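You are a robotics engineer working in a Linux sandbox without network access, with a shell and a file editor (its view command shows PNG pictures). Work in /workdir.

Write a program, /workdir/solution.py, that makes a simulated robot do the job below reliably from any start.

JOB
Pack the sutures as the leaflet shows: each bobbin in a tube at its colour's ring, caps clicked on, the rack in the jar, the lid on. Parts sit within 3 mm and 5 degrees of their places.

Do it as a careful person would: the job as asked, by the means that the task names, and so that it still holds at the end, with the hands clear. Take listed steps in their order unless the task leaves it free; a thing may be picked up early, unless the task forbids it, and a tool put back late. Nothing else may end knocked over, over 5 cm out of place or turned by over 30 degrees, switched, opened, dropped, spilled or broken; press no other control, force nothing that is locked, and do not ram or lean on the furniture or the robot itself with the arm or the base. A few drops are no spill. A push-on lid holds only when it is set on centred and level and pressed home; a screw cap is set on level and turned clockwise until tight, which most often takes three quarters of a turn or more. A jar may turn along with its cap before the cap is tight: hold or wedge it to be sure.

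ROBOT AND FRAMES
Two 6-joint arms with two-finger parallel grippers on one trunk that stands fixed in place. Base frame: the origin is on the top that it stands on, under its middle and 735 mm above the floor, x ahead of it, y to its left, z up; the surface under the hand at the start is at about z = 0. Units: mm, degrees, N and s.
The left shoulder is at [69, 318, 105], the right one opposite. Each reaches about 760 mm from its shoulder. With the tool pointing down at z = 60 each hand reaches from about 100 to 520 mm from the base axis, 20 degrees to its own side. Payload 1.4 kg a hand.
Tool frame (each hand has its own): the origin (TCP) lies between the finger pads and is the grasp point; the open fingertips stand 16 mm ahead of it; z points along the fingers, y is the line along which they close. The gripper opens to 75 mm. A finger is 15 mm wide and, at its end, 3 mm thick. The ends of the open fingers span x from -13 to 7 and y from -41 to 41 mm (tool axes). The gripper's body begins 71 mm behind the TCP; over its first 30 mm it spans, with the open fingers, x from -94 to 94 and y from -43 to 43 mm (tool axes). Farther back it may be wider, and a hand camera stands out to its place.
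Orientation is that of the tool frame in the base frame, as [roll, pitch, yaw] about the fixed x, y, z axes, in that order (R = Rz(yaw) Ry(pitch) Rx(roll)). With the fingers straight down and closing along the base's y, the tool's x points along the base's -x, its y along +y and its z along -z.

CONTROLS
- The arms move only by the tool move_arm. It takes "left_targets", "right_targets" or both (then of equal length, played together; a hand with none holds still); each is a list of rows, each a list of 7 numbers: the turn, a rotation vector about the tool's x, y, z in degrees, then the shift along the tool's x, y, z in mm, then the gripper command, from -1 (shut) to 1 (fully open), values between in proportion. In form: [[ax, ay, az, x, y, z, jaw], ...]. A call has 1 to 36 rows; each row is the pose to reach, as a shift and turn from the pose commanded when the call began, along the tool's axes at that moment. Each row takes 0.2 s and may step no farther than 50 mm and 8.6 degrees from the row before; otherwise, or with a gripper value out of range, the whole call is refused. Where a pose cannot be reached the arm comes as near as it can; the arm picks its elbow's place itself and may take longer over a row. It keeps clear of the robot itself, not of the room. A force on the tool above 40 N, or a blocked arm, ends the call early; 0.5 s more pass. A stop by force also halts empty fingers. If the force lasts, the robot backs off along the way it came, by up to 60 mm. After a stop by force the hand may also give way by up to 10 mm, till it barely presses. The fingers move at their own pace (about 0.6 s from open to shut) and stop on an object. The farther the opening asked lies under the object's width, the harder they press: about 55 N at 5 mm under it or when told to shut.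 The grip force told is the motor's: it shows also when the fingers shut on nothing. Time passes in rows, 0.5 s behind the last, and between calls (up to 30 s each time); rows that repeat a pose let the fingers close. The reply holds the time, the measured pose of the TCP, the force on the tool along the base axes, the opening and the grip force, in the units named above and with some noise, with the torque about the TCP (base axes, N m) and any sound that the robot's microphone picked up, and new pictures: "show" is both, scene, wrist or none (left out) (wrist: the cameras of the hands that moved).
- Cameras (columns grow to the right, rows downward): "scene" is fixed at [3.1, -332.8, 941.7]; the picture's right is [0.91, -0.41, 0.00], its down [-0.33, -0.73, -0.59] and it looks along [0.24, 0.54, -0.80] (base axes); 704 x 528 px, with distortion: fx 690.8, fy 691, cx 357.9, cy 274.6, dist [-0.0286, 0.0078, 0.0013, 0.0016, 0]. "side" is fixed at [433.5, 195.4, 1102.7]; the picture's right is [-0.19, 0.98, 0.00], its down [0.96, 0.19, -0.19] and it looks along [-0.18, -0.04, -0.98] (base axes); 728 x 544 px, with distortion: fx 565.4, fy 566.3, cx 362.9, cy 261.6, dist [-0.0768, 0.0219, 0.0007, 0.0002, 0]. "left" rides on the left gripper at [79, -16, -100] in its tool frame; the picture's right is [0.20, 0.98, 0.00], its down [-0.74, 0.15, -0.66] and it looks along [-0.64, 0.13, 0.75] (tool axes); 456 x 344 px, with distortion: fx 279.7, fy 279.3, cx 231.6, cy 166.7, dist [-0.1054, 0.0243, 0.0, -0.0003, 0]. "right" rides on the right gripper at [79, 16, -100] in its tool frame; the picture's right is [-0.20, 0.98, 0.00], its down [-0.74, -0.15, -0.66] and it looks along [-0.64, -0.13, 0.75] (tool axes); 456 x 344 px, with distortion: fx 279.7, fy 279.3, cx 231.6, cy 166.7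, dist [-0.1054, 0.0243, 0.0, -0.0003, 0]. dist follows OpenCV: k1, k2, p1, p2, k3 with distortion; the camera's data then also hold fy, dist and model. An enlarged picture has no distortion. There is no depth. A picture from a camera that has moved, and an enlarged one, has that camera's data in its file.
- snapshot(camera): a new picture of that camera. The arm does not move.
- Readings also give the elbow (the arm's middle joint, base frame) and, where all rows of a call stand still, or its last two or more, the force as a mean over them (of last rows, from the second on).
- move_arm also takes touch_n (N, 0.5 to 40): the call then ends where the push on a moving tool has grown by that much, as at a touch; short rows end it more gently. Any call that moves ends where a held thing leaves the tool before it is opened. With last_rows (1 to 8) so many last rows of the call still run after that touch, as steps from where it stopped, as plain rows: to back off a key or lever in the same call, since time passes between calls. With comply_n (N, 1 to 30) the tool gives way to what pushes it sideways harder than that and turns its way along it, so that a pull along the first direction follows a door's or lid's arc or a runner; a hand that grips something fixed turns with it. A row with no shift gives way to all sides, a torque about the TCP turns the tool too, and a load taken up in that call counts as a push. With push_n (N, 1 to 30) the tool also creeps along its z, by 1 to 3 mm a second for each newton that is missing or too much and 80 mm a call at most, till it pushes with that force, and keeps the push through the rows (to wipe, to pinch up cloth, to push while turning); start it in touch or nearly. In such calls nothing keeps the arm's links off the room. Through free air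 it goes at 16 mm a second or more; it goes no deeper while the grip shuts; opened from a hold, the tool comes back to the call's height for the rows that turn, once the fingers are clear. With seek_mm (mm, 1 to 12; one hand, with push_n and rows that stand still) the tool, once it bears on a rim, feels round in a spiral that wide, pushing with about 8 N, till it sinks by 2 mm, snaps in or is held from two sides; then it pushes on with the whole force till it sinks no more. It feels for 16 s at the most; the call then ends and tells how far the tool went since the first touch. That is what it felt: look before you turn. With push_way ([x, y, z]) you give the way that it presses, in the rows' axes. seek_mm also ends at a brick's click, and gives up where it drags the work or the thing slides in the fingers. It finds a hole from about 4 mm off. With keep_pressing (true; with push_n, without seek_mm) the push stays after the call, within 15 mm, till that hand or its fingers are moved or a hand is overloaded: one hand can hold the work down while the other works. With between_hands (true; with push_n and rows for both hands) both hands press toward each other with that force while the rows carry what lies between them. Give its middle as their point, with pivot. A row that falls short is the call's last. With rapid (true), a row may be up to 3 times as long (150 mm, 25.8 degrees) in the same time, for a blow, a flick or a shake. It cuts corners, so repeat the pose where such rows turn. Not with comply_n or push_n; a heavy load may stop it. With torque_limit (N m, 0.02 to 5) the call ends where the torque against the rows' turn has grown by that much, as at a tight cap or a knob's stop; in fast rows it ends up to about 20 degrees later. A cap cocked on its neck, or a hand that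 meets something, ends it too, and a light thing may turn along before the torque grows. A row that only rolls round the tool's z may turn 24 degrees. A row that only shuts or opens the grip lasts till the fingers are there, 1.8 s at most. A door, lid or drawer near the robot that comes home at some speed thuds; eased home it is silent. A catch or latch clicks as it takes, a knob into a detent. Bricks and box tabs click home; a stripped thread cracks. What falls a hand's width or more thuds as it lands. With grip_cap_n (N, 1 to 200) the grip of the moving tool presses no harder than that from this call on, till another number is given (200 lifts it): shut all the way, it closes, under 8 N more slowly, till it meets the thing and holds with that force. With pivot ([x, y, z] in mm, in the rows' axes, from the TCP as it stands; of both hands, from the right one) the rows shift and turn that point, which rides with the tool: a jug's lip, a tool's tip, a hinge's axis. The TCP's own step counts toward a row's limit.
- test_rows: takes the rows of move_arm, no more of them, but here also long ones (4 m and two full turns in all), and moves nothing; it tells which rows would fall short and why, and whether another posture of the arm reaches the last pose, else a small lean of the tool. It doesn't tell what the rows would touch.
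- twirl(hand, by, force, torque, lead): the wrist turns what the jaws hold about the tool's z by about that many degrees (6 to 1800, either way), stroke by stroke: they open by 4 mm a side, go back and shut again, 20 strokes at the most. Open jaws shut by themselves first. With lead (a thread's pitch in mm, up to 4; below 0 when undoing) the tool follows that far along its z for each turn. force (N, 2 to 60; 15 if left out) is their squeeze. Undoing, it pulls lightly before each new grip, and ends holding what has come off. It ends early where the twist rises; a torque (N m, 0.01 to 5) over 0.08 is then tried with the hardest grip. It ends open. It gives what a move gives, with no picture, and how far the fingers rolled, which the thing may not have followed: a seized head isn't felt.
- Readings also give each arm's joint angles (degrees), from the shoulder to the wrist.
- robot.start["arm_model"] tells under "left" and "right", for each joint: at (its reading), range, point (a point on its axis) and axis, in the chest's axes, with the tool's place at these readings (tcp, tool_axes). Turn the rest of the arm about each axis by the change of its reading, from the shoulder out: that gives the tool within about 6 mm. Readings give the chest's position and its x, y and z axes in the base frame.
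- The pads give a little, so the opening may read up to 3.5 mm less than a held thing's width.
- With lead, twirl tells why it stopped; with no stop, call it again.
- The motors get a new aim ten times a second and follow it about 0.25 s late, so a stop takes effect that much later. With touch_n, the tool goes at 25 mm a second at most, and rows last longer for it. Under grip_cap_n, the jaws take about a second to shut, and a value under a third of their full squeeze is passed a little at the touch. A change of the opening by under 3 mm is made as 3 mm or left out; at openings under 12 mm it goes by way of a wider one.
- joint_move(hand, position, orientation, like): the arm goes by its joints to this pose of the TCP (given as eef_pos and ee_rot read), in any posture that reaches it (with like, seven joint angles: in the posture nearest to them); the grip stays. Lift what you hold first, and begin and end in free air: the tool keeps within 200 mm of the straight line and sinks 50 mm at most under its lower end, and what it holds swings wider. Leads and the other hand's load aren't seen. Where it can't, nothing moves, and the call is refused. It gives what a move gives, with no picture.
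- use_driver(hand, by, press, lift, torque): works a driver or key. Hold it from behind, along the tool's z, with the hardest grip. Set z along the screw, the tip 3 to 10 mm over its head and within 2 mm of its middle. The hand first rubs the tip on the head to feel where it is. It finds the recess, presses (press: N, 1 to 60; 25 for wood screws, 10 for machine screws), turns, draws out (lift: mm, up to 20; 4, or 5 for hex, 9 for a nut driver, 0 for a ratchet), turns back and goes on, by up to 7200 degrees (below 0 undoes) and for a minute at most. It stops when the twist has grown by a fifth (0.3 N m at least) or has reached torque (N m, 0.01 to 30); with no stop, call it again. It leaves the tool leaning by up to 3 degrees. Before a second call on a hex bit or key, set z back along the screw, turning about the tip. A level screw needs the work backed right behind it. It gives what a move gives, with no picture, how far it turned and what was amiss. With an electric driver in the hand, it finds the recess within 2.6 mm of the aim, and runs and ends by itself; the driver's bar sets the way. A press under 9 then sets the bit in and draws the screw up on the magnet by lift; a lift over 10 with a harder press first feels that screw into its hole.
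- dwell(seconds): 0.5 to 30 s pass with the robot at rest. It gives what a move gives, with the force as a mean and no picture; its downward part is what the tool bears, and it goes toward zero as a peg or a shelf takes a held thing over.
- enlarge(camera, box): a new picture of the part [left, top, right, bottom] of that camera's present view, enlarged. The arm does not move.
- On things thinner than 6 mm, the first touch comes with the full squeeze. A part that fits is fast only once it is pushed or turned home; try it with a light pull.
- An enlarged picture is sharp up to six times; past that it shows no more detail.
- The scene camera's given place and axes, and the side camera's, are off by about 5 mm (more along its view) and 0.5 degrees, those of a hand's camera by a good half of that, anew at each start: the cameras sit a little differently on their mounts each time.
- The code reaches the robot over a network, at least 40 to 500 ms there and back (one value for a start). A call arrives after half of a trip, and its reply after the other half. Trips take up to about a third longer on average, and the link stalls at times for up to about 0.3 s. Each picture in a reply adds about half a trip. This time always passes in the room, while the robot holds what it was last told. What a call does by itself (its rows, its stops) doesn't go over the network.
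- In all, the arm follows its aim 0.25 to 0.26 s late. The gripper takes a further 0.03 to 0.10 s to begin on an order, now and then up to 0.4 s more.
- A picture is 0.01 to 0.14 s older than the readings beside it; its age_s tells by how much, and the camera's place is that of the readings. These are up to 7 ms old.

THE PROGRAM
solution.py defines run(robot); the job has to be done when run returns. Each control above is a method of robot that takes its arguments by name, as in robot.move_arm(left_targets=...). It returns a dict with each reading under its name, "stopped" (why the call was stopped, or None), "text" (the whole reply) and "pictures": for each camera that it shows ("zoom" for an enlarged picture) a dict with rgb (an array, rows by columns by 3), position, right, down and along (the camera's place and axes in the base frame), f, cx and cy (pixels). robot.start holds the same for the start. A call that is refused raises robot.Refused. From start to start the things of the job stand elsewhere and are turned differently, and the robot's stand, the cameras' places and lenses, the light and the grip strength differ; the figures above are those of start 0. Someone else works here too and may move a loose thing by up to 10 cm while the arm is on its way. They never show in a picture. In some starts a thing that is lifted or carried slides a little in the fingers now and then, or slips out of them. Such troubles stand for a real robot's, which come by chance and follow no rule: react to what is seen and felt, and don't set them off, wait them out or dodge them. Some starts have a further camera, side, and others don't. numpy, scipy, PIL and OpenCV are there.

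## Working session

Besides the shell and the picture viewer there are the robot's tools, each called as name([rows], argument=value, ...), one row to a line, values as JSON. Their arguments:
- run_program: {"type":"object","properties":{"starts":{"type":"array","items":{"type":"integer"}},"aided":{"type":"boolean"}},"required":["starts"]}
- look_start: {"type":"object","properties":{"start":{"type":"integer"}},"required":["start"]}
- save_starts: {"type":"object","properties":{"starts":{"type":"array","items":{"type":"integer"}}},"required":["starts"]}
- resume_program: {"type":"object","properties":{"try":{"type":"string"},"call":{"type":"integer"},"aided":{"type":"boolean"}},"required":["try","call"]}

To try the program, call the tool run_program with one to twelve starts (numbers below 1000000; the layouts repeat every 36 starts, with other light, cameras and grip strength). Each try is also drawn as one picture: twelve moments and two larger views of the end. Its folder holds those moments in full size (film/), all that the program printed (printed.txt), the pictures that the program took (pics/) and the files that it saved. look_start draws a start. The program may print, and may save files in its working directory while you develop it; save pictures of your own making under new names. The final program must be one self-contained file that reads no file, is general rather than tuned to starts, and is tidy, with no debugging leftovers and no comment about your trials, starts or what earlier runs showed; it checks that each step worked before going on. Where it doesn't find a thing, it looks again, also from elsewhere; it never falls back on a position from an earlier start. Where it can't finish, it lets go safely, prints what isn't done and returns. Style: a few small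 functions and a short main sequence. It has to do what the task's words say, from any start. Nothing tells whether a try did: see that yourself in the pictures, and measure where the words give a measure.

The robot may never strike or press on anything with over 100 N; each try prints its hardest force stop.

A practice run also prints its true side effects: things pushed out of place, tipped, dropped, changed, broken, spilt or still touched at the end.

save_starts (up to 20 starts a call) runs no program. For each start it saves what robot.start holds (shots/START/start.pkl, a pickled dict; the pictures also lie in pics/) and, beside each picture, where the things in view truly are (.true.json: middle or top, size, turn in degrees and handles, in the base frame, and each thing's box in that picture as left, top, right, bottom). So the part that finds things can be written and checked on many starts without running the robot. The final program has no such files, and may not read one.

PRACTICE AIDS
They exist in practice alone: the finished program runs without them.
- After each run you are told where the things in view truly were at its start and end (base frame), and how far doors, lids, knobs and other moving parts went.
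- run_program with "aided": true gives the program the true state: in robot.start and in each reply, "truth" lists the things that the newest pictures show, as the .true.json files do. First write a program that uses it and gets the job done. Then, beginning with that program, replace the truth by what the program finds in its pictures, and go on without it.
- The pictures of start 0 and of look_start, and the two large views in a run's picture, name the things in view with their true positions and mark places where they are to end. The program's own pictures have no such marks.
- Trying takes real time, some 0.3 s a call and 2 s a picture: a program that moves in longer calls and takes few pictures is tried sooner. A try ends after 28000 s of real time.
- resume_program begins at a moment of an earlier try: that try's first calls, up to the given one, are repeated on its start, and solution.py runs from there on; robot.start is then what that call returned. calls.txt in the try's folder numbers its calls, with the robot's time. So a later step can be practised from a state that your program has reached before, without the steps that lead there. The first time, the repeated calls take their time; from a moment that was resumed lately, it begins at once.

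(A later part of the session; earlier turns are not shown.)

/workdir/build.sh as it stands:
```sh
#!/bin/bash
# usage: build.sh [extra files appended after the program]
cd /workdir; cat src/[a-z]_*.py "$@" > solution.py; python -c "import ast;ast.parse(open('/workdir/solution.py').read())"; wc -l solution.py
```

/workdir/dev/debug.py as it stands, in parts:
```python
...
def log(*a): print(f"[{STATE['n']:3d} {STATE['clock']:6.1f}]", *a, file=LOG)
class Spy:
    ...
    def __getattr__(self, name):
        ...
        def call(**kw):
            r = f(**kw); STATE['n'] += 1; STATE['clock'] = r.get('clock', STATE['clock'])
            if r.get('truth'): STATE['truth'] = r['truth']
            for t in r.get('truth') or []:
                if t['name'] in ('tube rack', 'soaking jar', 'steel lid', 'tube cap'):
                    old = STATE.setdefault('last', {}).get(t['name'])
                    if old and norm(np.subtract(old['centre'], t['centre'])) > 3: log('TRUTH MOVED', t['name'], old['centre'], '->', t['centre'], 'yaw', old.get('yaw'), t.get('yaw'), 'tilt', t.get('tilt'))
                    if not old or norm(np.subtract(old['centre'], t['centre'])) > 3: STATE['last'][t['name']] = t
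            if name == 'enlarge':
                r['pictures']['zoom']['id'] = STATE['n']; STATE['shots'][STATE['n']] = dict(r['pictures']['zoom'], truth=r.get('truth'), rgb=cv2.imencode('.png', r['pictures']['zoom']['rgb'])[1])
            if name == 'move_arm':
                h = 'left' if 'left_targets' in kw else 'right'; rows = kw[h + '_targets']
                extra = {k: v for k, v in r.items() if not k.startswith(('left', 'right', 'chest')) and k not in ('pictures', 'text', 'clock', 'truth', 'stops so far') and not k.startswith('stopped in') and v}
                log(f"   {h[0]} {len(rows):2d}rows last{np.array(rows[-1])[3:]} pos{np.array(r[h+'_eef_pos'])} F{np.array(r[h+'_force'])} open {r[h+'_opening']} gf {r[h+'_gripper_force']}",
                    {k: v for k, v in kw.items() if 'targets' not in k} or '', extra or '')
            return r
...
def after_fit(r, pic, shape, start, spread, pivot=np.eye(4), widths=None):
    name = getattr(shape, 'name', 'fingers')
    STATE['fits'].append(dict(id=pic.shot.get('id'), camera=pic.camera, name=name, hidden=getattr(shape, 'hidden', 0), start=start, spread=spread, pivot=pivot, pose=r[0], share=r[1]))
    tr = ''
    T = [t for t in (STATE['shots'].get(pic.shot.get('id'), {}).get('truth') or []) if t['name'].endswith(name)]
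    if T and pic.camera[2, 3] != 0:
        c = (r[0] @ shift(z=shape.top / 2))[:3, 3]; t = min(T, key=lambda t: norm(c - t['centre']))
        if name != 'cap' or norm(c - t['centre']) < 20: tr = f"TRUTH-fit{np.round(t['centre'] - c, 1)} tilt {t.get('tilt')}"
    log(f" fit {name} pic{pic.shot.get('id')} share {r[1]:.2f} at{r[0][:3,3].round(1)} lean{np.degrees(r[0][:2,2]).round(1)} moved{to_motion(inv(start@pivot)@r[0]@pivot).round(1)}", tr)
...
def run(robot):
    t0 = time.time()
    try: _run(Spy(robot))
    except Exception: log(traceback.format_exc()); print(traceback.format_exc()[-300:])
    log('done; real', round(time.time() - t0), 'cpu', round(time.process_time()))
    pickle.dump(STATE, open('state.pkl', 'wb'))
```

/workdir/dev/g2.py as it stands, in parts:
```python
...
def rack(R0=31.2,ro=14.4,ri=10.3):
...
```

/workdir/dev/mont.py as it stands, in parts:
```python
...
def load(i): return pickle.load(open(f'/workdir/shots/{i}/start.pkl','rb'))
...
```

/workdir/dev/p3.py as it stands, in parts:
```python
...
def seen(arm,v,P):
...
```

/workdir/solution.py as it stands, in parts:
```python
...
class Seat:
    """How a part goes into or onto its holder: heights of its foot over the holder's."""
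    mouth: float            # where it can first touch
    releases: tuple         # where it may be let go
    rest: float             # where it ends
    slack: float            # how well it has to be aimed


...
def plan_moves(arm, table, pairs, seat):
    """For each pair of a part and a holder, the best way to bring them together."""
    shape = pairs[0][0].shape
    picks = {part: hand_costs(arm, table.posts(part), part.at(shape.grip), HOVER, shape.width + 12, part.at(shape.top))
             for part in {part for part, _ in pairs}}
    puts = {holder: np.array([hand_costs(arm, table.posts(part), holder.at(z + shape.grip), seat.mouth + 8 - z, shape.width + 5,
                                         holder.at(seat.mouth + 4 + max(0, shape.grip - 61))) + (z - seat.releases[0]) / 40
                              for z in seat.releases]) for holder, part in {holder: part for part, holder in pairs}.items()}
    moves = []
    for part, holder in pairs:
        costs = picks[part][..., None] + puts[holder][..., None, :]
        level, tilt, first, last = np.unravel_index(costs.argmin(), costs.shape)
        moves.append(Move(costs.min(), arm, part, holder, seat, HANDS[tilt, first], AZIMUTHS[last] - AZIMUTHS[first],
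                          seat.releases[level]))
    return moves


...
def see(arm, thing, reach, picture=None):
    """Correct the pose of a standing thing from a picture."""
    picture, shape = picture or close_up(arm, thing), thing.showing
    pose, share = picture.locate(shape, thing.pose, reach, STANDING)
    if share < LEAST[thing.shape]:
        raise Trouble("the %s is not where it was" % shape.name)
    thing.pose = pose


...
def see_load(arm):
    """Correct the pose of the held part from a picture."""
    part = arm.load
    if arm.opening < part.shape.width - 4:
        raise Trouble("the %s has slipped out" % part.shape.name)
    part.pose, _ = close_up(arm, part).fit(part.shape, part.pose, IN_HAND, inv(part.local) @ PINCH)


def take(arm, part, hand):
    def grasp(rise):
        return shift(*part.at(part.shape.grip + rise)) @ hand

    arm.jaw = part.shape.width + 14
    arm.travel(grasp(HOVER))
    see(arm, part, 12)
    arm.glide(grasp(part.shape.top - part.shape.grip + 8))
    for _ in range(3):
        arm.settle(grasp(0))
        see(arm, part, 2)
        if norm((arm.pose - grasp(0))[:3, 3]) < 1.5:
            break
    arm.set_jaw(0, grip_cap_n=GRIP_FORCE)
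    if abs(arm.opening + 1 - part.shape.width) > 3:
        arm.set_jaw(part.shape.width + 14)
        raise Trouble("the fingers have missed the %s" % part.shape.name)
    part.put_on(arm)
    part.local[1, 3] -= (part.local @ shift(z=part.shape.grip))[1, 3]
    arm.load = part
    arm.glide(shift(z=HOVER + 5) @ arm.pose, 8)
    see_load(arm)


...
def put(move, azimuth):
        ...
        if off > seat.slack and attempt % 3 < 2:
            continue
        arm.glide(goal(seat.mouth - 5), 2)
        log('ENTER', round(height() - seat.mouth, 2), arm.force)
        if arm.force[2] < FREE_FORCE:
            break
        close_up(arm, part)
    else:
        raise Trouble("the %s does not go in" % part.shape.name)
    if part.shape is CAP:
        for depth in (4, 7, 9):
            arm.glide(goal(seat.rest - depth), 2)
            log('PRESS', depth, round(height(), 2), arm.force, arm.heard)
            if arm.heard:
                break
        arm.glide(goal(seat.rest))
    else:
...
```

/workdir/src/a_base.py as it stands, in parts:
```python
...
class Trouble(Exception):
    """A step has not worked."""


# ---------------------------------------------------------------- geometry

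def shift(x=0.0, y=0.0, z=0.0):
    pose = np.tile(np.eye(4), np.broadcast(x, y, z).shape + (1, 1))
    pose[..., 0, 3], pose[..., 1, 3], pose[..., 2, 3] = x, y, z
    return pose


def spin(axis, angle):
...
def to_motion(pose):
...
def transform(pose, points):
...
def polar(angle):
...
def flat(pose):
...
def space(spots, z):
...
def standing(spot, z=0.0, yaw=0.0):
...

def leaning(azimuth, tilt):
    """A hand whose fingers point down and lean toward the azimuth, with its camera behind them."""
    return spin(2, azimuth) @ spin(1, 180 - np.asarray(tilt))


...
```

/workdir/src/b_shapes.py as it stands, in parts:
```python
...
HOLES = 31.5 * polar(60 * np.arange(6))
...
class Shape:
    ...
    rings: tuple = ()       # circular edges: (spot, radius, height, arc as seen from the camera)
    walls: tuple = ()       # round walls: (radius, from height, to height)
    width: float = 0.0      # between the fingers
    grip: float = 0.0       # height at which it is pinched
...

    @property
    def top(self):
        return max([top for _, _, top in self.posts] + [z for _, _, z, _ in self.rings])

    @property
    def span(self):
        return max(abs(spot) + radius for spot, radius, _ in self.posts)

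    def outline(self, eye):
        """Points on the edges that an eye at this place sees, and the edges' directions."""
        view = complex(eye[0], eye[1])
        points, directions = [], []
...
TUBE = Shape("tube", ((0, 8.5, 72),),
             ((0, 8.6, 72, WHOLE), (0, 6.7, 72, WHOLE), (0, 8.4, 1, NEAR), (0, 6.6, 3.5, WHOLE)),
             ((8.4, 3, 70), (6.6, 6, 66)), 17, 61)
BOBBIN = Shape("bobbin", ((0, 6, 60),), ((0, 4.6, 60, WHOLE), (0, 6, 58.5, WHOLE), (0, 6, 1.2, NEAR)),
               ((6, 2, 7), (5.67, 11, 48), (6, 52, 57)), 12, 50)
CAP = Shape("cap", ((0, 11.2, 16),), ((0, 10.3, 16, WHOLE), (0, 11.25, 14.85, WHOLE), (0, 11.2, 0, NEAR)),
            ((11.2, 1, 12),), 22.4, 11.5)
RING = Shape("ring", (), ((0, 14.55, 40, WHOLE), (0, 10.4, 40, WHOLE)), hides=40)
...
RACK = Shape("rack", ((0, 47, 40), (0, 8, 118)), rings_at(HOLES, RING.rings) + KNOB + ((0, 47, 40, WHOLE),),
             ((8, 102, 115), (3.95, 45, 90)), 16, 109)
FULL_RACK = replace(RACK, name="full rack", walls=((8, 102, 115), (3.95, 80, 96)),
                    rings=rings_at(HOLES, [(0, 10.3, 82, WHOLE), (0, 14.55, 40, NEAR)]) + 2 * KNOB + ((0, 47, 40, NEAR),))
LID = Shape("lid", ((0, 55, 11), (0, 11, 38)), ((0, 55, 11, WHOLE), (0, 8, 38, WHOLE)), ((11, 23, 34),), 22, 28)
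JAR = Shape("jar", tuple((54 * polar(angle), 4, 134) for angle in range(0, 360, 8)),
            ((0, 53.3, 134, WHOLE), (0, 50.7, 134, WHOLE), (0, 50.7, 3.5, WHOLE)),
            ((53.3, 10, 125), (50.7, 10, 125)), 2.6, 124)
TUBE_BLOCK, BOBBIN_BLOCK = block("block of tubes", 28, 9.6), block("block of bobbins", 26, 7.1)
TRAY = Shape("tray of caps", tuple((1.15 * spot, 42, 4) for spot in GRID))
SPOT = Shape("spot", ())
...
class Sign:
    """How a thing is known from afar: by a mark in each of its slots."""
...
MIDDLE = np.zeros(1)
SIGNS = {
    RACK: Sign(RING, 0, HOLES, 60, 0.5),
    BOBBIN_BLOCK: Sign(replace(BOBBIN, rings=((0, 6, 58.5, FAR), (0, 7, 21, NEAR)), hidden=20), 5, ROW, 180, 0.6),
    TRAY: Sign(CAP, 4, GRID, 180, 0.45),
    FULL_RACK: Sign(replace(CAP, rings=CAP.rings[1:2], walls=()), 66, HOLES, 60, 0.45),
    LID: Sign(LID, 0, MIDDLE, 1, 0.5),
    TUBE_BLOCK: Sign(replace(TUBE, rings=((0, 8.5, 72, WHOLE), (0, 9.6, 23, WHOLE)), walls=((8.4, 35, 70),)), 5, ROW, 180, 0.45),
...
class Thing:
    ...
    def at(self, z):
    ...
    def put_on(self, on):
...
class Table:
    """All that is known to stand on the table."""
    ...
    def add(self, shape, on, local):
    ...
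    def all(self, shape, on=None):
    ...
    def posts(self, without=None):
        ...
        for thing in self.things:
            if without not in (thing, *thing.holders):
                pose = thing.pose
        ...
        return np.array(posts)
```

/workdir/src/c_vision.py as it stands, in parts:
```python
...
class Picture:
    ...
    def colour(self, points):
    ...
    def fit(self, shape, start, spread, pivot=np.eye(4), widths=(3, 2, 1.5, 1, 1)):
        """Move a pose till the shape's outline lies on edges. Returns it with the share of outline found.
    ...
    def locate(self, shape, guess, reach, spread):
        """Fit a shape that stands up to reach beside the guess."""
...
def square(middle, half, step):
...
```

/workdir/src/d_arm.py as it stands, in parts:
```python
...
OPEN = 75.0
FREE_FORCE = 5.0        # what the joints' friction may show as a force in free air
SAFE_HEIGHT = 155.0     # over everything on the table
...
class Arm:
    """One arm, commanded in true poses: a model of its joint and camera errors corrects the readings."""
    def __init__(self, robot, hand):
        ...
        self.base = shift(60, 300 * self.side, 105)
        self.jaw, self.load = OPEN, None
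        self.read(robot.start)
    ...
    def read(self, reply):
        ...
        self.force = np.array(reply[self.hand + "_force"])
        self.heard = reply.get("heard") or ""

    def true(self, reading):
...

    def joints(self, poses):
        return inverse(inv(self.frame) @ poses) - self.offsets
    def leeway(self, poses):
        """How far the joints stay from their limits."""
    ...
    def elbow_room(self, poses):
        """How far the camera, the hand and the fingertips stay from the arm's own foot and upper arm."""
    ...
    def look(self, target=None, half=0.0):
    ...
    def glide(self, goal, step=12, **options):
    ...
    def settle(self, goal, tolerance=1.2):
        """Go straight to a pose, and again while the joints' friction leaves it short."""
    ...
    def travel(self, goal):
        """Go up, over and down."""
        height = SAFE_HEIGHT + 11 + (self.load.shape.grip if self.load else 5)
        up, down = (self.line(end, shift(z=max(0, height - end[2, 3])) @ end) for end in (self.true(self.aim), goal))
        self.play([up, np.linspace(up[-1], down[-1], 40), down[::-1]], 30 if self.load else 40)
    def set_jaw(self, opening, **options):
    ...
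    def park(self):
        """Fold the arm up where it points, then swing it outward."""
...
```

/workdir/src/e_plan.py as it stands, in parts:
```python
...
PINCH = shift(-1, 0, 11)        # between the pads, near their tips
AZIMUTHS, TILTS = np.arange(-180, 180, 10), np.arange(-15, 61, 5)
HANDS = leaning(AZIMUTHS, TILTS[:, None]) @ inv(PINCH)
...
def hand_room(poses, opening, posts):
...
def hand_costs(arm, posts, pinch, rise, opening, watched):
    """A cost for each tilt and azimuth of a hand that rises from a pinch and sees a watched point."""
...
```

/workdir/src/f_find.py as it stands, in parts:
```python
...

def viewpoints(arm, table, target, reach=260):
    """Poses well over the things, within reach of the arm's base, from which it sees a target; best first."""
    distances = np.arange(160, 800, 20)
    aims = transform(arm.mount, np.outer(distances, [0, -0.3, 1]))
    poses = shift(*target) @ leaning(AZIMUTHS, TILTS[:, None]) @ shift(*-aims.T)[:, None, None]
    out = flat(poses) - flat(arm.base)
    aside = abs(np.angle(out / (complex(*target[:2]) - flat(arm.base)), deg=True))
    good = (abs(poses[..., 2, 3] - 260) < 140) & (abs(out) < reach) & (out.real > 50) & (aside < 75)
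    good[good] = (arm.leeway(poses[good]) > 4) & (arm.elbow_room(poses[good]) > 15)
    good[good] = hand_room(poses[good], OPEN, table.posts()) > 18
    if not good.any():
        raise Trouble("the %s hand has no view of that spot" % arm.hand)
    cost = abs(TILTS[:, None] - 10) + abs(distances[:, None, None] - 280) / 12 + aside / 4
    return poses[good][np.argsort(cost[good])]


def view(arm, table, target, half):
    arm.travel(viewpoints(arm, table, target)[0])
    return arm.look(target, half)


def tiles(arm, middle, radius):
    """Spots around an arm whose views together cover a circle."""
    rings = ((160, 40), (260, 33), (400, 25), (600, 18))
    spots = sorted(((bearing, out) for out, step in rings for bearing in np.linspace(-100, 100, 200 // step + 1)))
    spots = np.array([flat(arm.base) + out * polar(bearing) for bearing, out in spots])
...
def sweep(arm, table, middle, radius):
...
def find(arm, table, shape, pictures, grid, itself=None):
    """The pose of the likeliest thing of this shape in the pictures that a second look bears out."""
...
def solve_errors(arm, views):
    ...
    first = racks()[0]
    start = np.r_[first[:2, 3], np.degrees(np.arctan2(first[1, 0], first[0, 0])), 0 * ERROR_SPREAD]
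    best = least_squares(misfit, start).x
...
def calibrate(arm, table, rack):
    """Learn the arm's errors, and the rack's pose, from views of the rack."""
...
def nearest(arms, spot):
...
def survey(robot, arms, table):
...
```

```bash
cd /workdir && python - <<'EOF'
p='/workdir/src/a_base.py';s=open(p).read()
s=s.replace('''    """A step has not worked."""
''','''    """A step has not worked."""


class Missing(Trouble):
    """A thing is not where it was last seen."""

    def __init__(self, thing):
        super().__init__("the %s is not where it was" % thing.shape.name)
        self.thing = thing
''')
s=s.replace('''def leaning(''','''def heading(pose):
    return np.angle(pose[..., 0, 0] + 1j * pose[..., 1, 0], deg=True)


def leaning(''')
open(p,'w').write(s)

p='/workdir/src/d_arm.py';s=open(p).read()
s=s.replace('''        self.heard = reply.get("heard") or ""
''','''        self.heard += reply.get("heard") or ""
''').replace("self.jaw, self.load = OPEN, None","self.jaw, self.load, self.heard = OPEN, None, \"\"")
s=s.replace('''    def joints(self''','''    @property
    def ceiling(self):
        """The height of the tool at which it and its load pass over everything."""
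        return SAFE_HEIGHT + 11 + (self.load.shape.grip if self.load else 5)

    @property
    def tilt(self):
        """The hand's tilt at which its load stands upright."""
        return np.degrees(np.arctan2(-self.load.local[0, 2], -self.load.local[2, 2]))

    def joints(self''')
s=s.replace('''        height = SAFE_HEIGHT + 11 + (self.load.shape.grip if self.load else 5)
''','').replace("max(0, height - end[2, 3])","max(0, self.ceiling - end[2, 3])")
open(p,'w').write(s)

p='/workdir/src/f_find.py';s=open(p).read()
a=s.index('def viewpoints');b=s.index('def tiles')
s=s[:a]+'''def viewpoints(arm, table, target, reach=260):
    """Poses well over the things, within reach of the arm's base, from which it sees a target; best first."""
    distances = np.arange(160, 800, 20)
    rays = [(0.55, -0.35, 1), (-0.55, -0.35, 1)] if arm.load else [(0, -0.3, 1)]
    aims = transform(arm.mount, np.multiply.outer(distances, rays))
    poses = shift(*target) @ leaning(AZIMUTHS, TILTS[:, None]) @ shift(*np.moveaxis(-aims, -1, 0))[:, :, None, None]
    out = flat(poses) - flat(arm.base)
    aside = abs(np.angle(out / (complex(*target[:2]) - flat(arm.base)), deg=True))
    good = (abs(poses[..., 2, 3] - 260) < 140) & (abs(out) < reach) & (out.real > 50) & (aside < 75)
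    if arm.load:
        good &= (poses[..., 2, 3] > arm.ceiling) & (abs(TILTS[:, None] - arm.tilt) < (8 if arm.load.shape.span > 20 else 45))
    good[good] = (arm.leeway(poses[good]) > 4) & (arm.elbow_room(poses[good]) > 15)
    good[good] = hand_room(poses[good], OPEN, table.posts(arm.load)) > 18
    if not good.any():
        raise Trouble("the %s hand has no view of that spot" % arm.hand)
    cost = abs(TILTS[:, None] - 10) + abs(distances[:, None, None, None] - 280) / 12 + aside / 4
    return poses[good][np.argsort(cost[good])]


def view(arm, table, target, half, reach=260):
    arm.travel(viewpoints(arm, table, target, reach)[0])
    return arm.look(target, half)


'''+s[b:]
s=s.replace("np.degrees(np.arctan2(first[1, 0], first[0, 0]))","heading(first)")
s=s.replace('''    FULL_RACK''','''    FULL_RACK''')
s+='''def look_again(arm, table, thing):
    """Find a thing that has been moved: first near where it was, then all around."""
    spot, period = flat(thing.pose), SIGNS[thing.shape].period
    for radius in (0, 150, 450):
        with suppress(Trouble):
            pictures = sweep(arm, table, spot, radius) if radius else [view(arm, table, thing.at(30), 300)]
            pose = find(arm, table, thing.shape, pictures, square(spot, radius + 150 + thing.shape.span, 1.5), thing)
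            turn = (heading(pose) - heading(thing.pose) + period / 2) % period - period / 2
            thing.pose = standing(flat(pose), thing.pose[2, 3], heading(thing.pose) + turn)
            return
    raise Trouble("the %s is not to be seen" % thing.shape.name)


'''
open(p,'w').write(s)
p='/workdir/src/b_shapes.py';s=open(p).read()
s=s.replace('''    LID: Sign(''','''    CAP: Sign(CAP, 2, MIDDLE, 1, 0.5),
    LID: Sign(''')
s=s.replace("            if without not in (thing, *thing.holders):","            if without not in (thing, *thing.holders):")
open(p,'w').write(s)
EOF
cat > src/g_handle.py <<'EOF'
# ---------------------------------------------------------------- taking and putting

HOVER = 28
GRIP_FORCE = 45
STANDING = (3, 3, 2, 0.3, 0.3, 1)
IN_HOLDER = (0.7, 0.7, 0.4, 0.7, 0.7, 0.01)
IN_HAND = (1, 0.5, 1, 0.4, 0.6, 0.4)
LEAST = {TUBE: .3, BOBBIN: .3, CAP: .4, RACK: .3, FULL_RACK: .3, LID: .3, JAR: .3, TUBE_BLOCK: .4, BOBBIN_BLOCK: .4}


@dataclass(frozen=True)
class Seat:
    """How a part goes into or onto its holder: heights of its foot over the holder's."""
    mouth: float            # where it can first touch
    rest: float             # where it ends
    drops: tuple = (0,)     # how far over that it may be let go


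SEATS = {(TUBE, RING): Seat(40, 4), (BOBBIN, TUBE): Seat(72, 4, (28, 36, 44)), (CAP, TUBE): Seat(72, 62),
         (FULL_RACK, JAR): Seat(134, 3.5), (LID, JAR): Seat(134, 126)}
FLAT = Seat(0, 0)


@dataclass
class Move:
    """A way to bring a part to a holder."""
    cost: float
    arm: Arm
    part: Thing
    holder: Thing
    seat: Seat
    hand: np.ndarray        # the tool's pose from the pinch, as it takes the part
    azimuth: float          # of the hand as it puts the part
    drop: float


def taking_costs(arm, table, part):
    if arm.load is part:
        return np.where(abs(TILTS - arm.tilt) < max(3, abs(TILTS - arm.tilt).min() + 0.1), 0, np.inf)[:, None] + 0 * AZIMUTHS
    shape = part.shape
    return hand_costs(arm, table.posts(part), part.at(shape.grip), HOVER, shape.width + 12, part.at(shape.top))


def putting_costs(arm, table, part, holder, seat):
    shape, watched = part.shape, holder.at(seat.mouth + 4 + max(0, part.shape.grip - 61))
    return np.array([hand_costs(arm, table.posts(part), holder.at(seat.rest + drop + shape.grip),
                                seat.mouth + 8 - seat.rest - drop, shape.width + 5, watched) + (drop - seat.drops[0]) / 40
                     for drop in seat.drops])


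def plan_moves(arm, table, pairs, turn_costs=0):
    """For each pair of a part and a holder, the best way to bring them together."""
    takes, puts, moves = {}, {}, []
    for part, holder in pairs:
        seat = SEATS.get((part.shape, holder.shape), FLAT)
        if part not in takes:
            takes[part] = taking_costs(arm, table, part)
        if holder not in puts:
            puts[holder] = putting_costs(arm, table, part, holder, seat)
        costs = takes[part][..., None] + puts[holder][..., None, :] + turn_costs
        drop, tilt, first, last = np.unravel_index(costs.argmin(), costs.shape)
        moves.append(Move(costs.min(), arm, part, holder, seat, HANDS[tilt, first], AZIMUTHS[last], seat.drops[drop]))
    return moves


def close_up(arm, thing, least=0):
    shape = thing.showing
    half = max(1.3 * shape.span, (shape.top - shape.hidden) / 2) + 10
    return arm.look(thing.at((shape.hidden + shape.top) / 2), max(least, half))


def see(picture, thing, reach, spread=STANDING):
    """Correct the pose of a standing thing from a picture."""
    guess = standing(flat(thing.pose), thing.pose[2, 3], heading(thing.pose)) if spread is STANDING else thing.pose
    pose, share = picture.locate(thing.showing, guess, reach, spread)
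    if share < LEAST[thing.shape]:
        raise Missing(thing)
    thing.pose = pose


def watch(arm, thing, reach):
    """Look at a thing from where the hand is: first at its holder, if that is to be seen, then at itself."""
    if thing.root is thing or thing.root.shape is TRAY:
        see(close_up(arm, thing), thing, reach)
    else:
        picture = close_up(arm, thing, 42)
        see(picture, thing.root, reach)
        see(picture, thing, 1.5, IN_HOLDER)


def watch_load(arm):
    """Correct the pose of the held part from a picture."""
    part = arm.load
    if arm.opening < part.shape.width - 4:
        raise Trouble("the %s has slipped out" % part.shape.name)
    part.pose, _ = close_up(arm, part).fit(part.shape, part.pose, IN_HAND, inv(part.local) @ PINCH)


def take(arm, part, hand):
    def grasp(rise):
        return shift(*part.at(part.shape.grip + rise)) @ hand

    arm.jaw = part.shape.width + 14
    arm.travel(grasp(HOVER))
    watch(arm, part, 12)
    arm.glide(grasp(part.shape.top - part.shape.grip + 8))
    watch(arm, part, 5)
    for _ in range(3):
        arm.settle(grasp(0))
        watch(arm, part, 4)
        if norm((arm.pose - grasp(0))[:3, 3]) < 1.5:
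            break
    arm.set_jaw(0, grip_cap_n=GRIP_FORCE)
    if abs(arm.opening + 1 - part.shape.width) > 3:
        arm.set_jaw(part.shape.width + 14)
        raise Trouble("the fingers have missed the %s" % part.shape.name)
    part.put_on(arm)
    part.local[1, 3] -= (part.local @ shift(z=part.shape.grip))[1, 3]
    arm.load = part
    arm.glide(shift(z=HOVER + 5) @ arm.pose, 8)
    watch_load(arm)


class Putting:
    """The steps by which a held part goes into or onto its holder."""

    def __init__(self, move, table):
        self.arm, self.part, self.holder, self.seat = move.arm, move.part, move.holder, move.seat
        self.azimuth, self.drop, self.table = move.azimuth, move.drop, table
        self.nudge = 0

    def target(self, z):
        return shift(*self.holder.at(self.seat.mouth) + space(self.nudge * polar(self.azimuth), z - self.seat.mouth))

    def goal(self, z):
        """The tool's pose that holds the part upright with its foot at this height in the holder."""
        hand = inv(self.part.local)
        return self.target(z) @ spin(2, self.azimuth + 180 - heading(hand)) @ hand

    @property
    def height(self):
        return (self.part.pose - self.target(0))[2, 3]

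    def approach(self):
        arm, holder = self.arm, self.holder
        if holder.shape is JAR:
            see(view(arm, self.table, holder.at(110), 85, 420), holder, 15)
        arm.travel(self.goal(self.seat.mouth + HOVER))
        watch_load(arm)
        if holder.shape is TUBE:
            watch(arm, holder, 12)
        elif holder.shape is RING:
            watch(arm, holder.root, 12)

    def aim(self):
        for _ in range(3):
            self.arm.settle(self.goal(self.seat.mouth + 3.5))
            watch_load(self.arm)
            if self.holder.root.shape is RACK:
                watch(self.arm, self.holder.root, 4)
            if self.holder.shape is JAR: close_up(self.arm, self.holder)
            log('OFF', round(abs(flat(self.part.pose) - flat(self.target(0))), 2), 'height', round(self.height - self.seat.mouth, 2))
            if abs(flat(self.part.pose) - flat(self.target(0))) < 1:
                break

    def sink(self, z, step=4):
        """Lower the part till it touches. Tells whether it came to that height."""
        with suppress(Trouble):
            self.arm.glide(self.goal(z), step, touch_n=10)
        log('SINK', z, round(self.height, 2), self.arm.force)
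        return self.height < z + 3

    def enter(self):
        depth = min(5, self.seat.mouth - self.seat.rest)
        for self.nudge in (0, 0, 1.5, -1.5, 3, -3):
            self.aim()
            self.arm.glide(self.goal(self.seat.mouth - depth), 2)
            log('ENTER', round(self.height - self.seat.mouth, 2), self.arm.force)
            if self.arm.force[2] < FREE_FORCE and (self.part.shape is CAP or self.lower()):
                return
        raise Trouble("the %s does not go in" % self.part.shape.name)

    def lower(self):
        if self.part.shape is FULL_RACK and self.holder.shape is JAR:
            if not self.sink(self.seat.rest + 6):
                return False
            watch(self.arm, self.holder, 5)
            watch_load(self.arm)
            self.nudge = 0
            self.arm.settle(self.goal(self.seat.rest + 4))
        return self.sink(self.seat.rest + self.drop - 0.5)

    def click(self):
        """Press ever harder till the cap is heard to snap on."""
        for depth in range(4, 26, 3):
            self.arm.glide(self.goal(self.seat.rest - depth), 2)
            log('PRESS', depth, round(self.height, 2), self.arm.force, self.arm.heard)
            if self.arm.heard or self.arm.force[2] > 28:
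                break
        self.arm.glide(self.goal(self.seat.rest))
        if "snap" not in self.arm.heard:
            raise Trouble("the cap does not click")

    def let_go(self):
        arm, part = self.arm, self.part
        arm.set_jaw(part.shape.width + 4.5)
        spot = flat(part.pose) if self.holder.shape is SPOT else flat(self.holder.pose)
        part.on, arm.load = self.table if self.holder.shape is SPOT else self.holder, None
        part.pose = standing(spot, self.holder.pose[2, 3] + self.seat.rest, heading(arm.pose @ part.local))
        arm.glide(shift(z=HOVER) @ arm.pose, 8)
        watch(arm, part, 8)
        log('SEATED', part.shape.name, to_motion(part.local))

    def run(self):
        self.approach()
        self.arm.heard = ""
        self.enter()
        if (self.part.shape, self.holder.shape) == (CAP, TUBE):
            self.click()
        self.let_go()


def carry_out(move, table):
    log('MOVE', move.arm.hand, move.part.shape.name, 'cost', round(move.cost, 2), 'tilt', round(np.degrees(np.arccos(-move.hand[2, 2]))), 'az', round(heading(move.hand) + 180), move.azimuth, 'drop', move.drop)
    if not move.arm.load:
        take(move.arm, move.part, move.hand)
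    Putting(move, table).run()


EOF
cat > src/h_job.py <<'EOF'
# ---------------------------------------------------------------- the job

DOABLE = 9      # the highest cost of a move that is tried


def read_colours(arm, table, things, points):
    """The colours of a holder's things, as they differ from one another."""
    root = things[0].root
    picture = view(arm, table, root.at(40), root.shape.span + 10)
    see(picture, root, 8)
    colours = np.array([picture.colour(transform(thing.pose, points)) for thing in things])
    log('COLOURS', picture.shot['id'], colours.round().tolist())
    colours -= colours.mean(0)
    return colours / colours.std()


def match_colours(arm, table):
    """Pairs of a bobbin and the ring of its colour."""
    around = polar(np.arange(0, 360, 10))
    bobbins, rings = table.all(BOBBIN), table.all(RING)
    costs = norm(read_colours(arm, table, bobbins, space(2.5 * around, np.resize([60, 56, 52], 36)))[:, None]
                 - read_colours(arm, table, rings, space(12.5 * around, 40)), axis=2)
    log('COLOUR COSTS', np.sort(costs, 1)[:, :2].round(2).tolist())
    return [(bobbins[i], rings[j]) for i, j in zip(*linear_sum_assignment(costs ** 2))]


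def fill(arm, table, pairs):
    troubles = 0
    while pairs:
        moves = plan_moves(arm, table, [pair for pair in pairs if arm.load in (None, pair[0])])
        best = [min((move for move in moves if move.holder is holder), key=attrgetter("cost")) for holder in {move.holder for move in moves}]
        log('COSTS', np.sort([move.cost for move in best]))
        best = [move for move in best if move.cost < DOABLE]
        if not best:
            raise Trouble("out of reach")
        move = max(best, key=attrgetter("cost"))
        try:
            carry_out(move, table)
        except Missing as missing:
            log('MISSING', missing)
            troubles += 1
            if troubles > 3 or missing.thing.shape not in SIGNS:
                raise
            look_again(arm, table, missing.thing)
            log('REFOUND', missing.thing.pose[:3, 3])
            continue
        pairs = [(part, holder) for part, holder in pairs if part is not move.part and holder is not move.holder]


def run(robot):
    arms, table = [Arm(robot, hand) for hand in ("left", "right")], Table()
    worker = survey(robot, arms, table)
    (rack,), (jar,), (lid,) = (table.all(shape) for shape in (RACK, JAR, LID))
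    rings = [table.add(RING, rack, standing(spot)) for spot in HOLES]
    matches = match_colours(worker, table)
    closer = nearest(arms, flat(jar.pose))
    if closer is not worker:
        worker.park()
        pose = rack.pose
        calibrate(closer, table, rack)
        rack.pose = pose
        closer.park()
    fill(worker, table, list(product(table.all(TUBE), rings)))
    fill(worker, table, [(bobbin, table.all(TUBE, ring)[0]) for bobbin, ring in matches])
    fill(worker, table, list(product(table.all(CAP), table.all(TUBE))))
    rack.shape = FULL_RACK
    view(worker, table, rack.at(60), 70)
    worker.park()
    for part in (rack, lid):
        for thing in (jar, part):
            see(view(closer, table, thing.at(thing.shape.top / 2), 100, 400), thing, 20)
        fill(closer, table, [(part, jar)])
        view(closer, table, jar.at(100), 90, 400)
    closer.park()
EOF
python - <<'EOF'
p='/workdir/dev/debug.py';s=open(p).read()
s=s.replace("if t['name'].endswith(name)]","if t['name'].endswith(name.split()[-1]) and 'block' not in name]")
s=s.replace("if t['name'] in ('tube rack', 'soaking jar', 'steel lid', 'tube cap'):","if t['name'] in ('tube rack', 'soaking jar', 'steel lid'):")
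s=s.replace("log(traceback.format_exc()); print(traceback.format_exc()[-300:])","log(traceback.format_exc()); print(traceback.format_exc().splitlines()[-1][-200:])")
open(p,'w').write(s)
EOF
cat > dev/sum.sh <<'EOF'
#!/bin/bash
# one line per move, for the runs given
for d in "$@"; do echo "== $d"; grep -E "MOVE|OFF|ENTER|PRESS|SINK|done|MISSING|REFOUND|stopped|Trouble|Missing|Error" /workdir/runs/$d/log.txt | sed -E 's/^\[ *([0-9]+) +[0-9.]+\] MOVE/MOVE \1/; s/^\[[^]]*\] //; s/ height [-0-9.]+//; s/\[ *[-0-9.]+ +[-0-9.]+ +([-0-9.]+) *\]/F\1/; s/.*stopped.: /STOP /' | cut -c1-110 | tr '\n' '|' | sed 's/|MOVE/\nMOVE/g; s/  */ /g; s/MOVE //g; s/OFF /o/g; s/ENTER /E/g;s/SINK /S/g;s/PRESS /P/g' | cut -c1-${W:-300}; echo; done
EOF
chmod +x dev/sum.sh; ./build.sh dev/debug.py
```

```text
1168 solution.py
```

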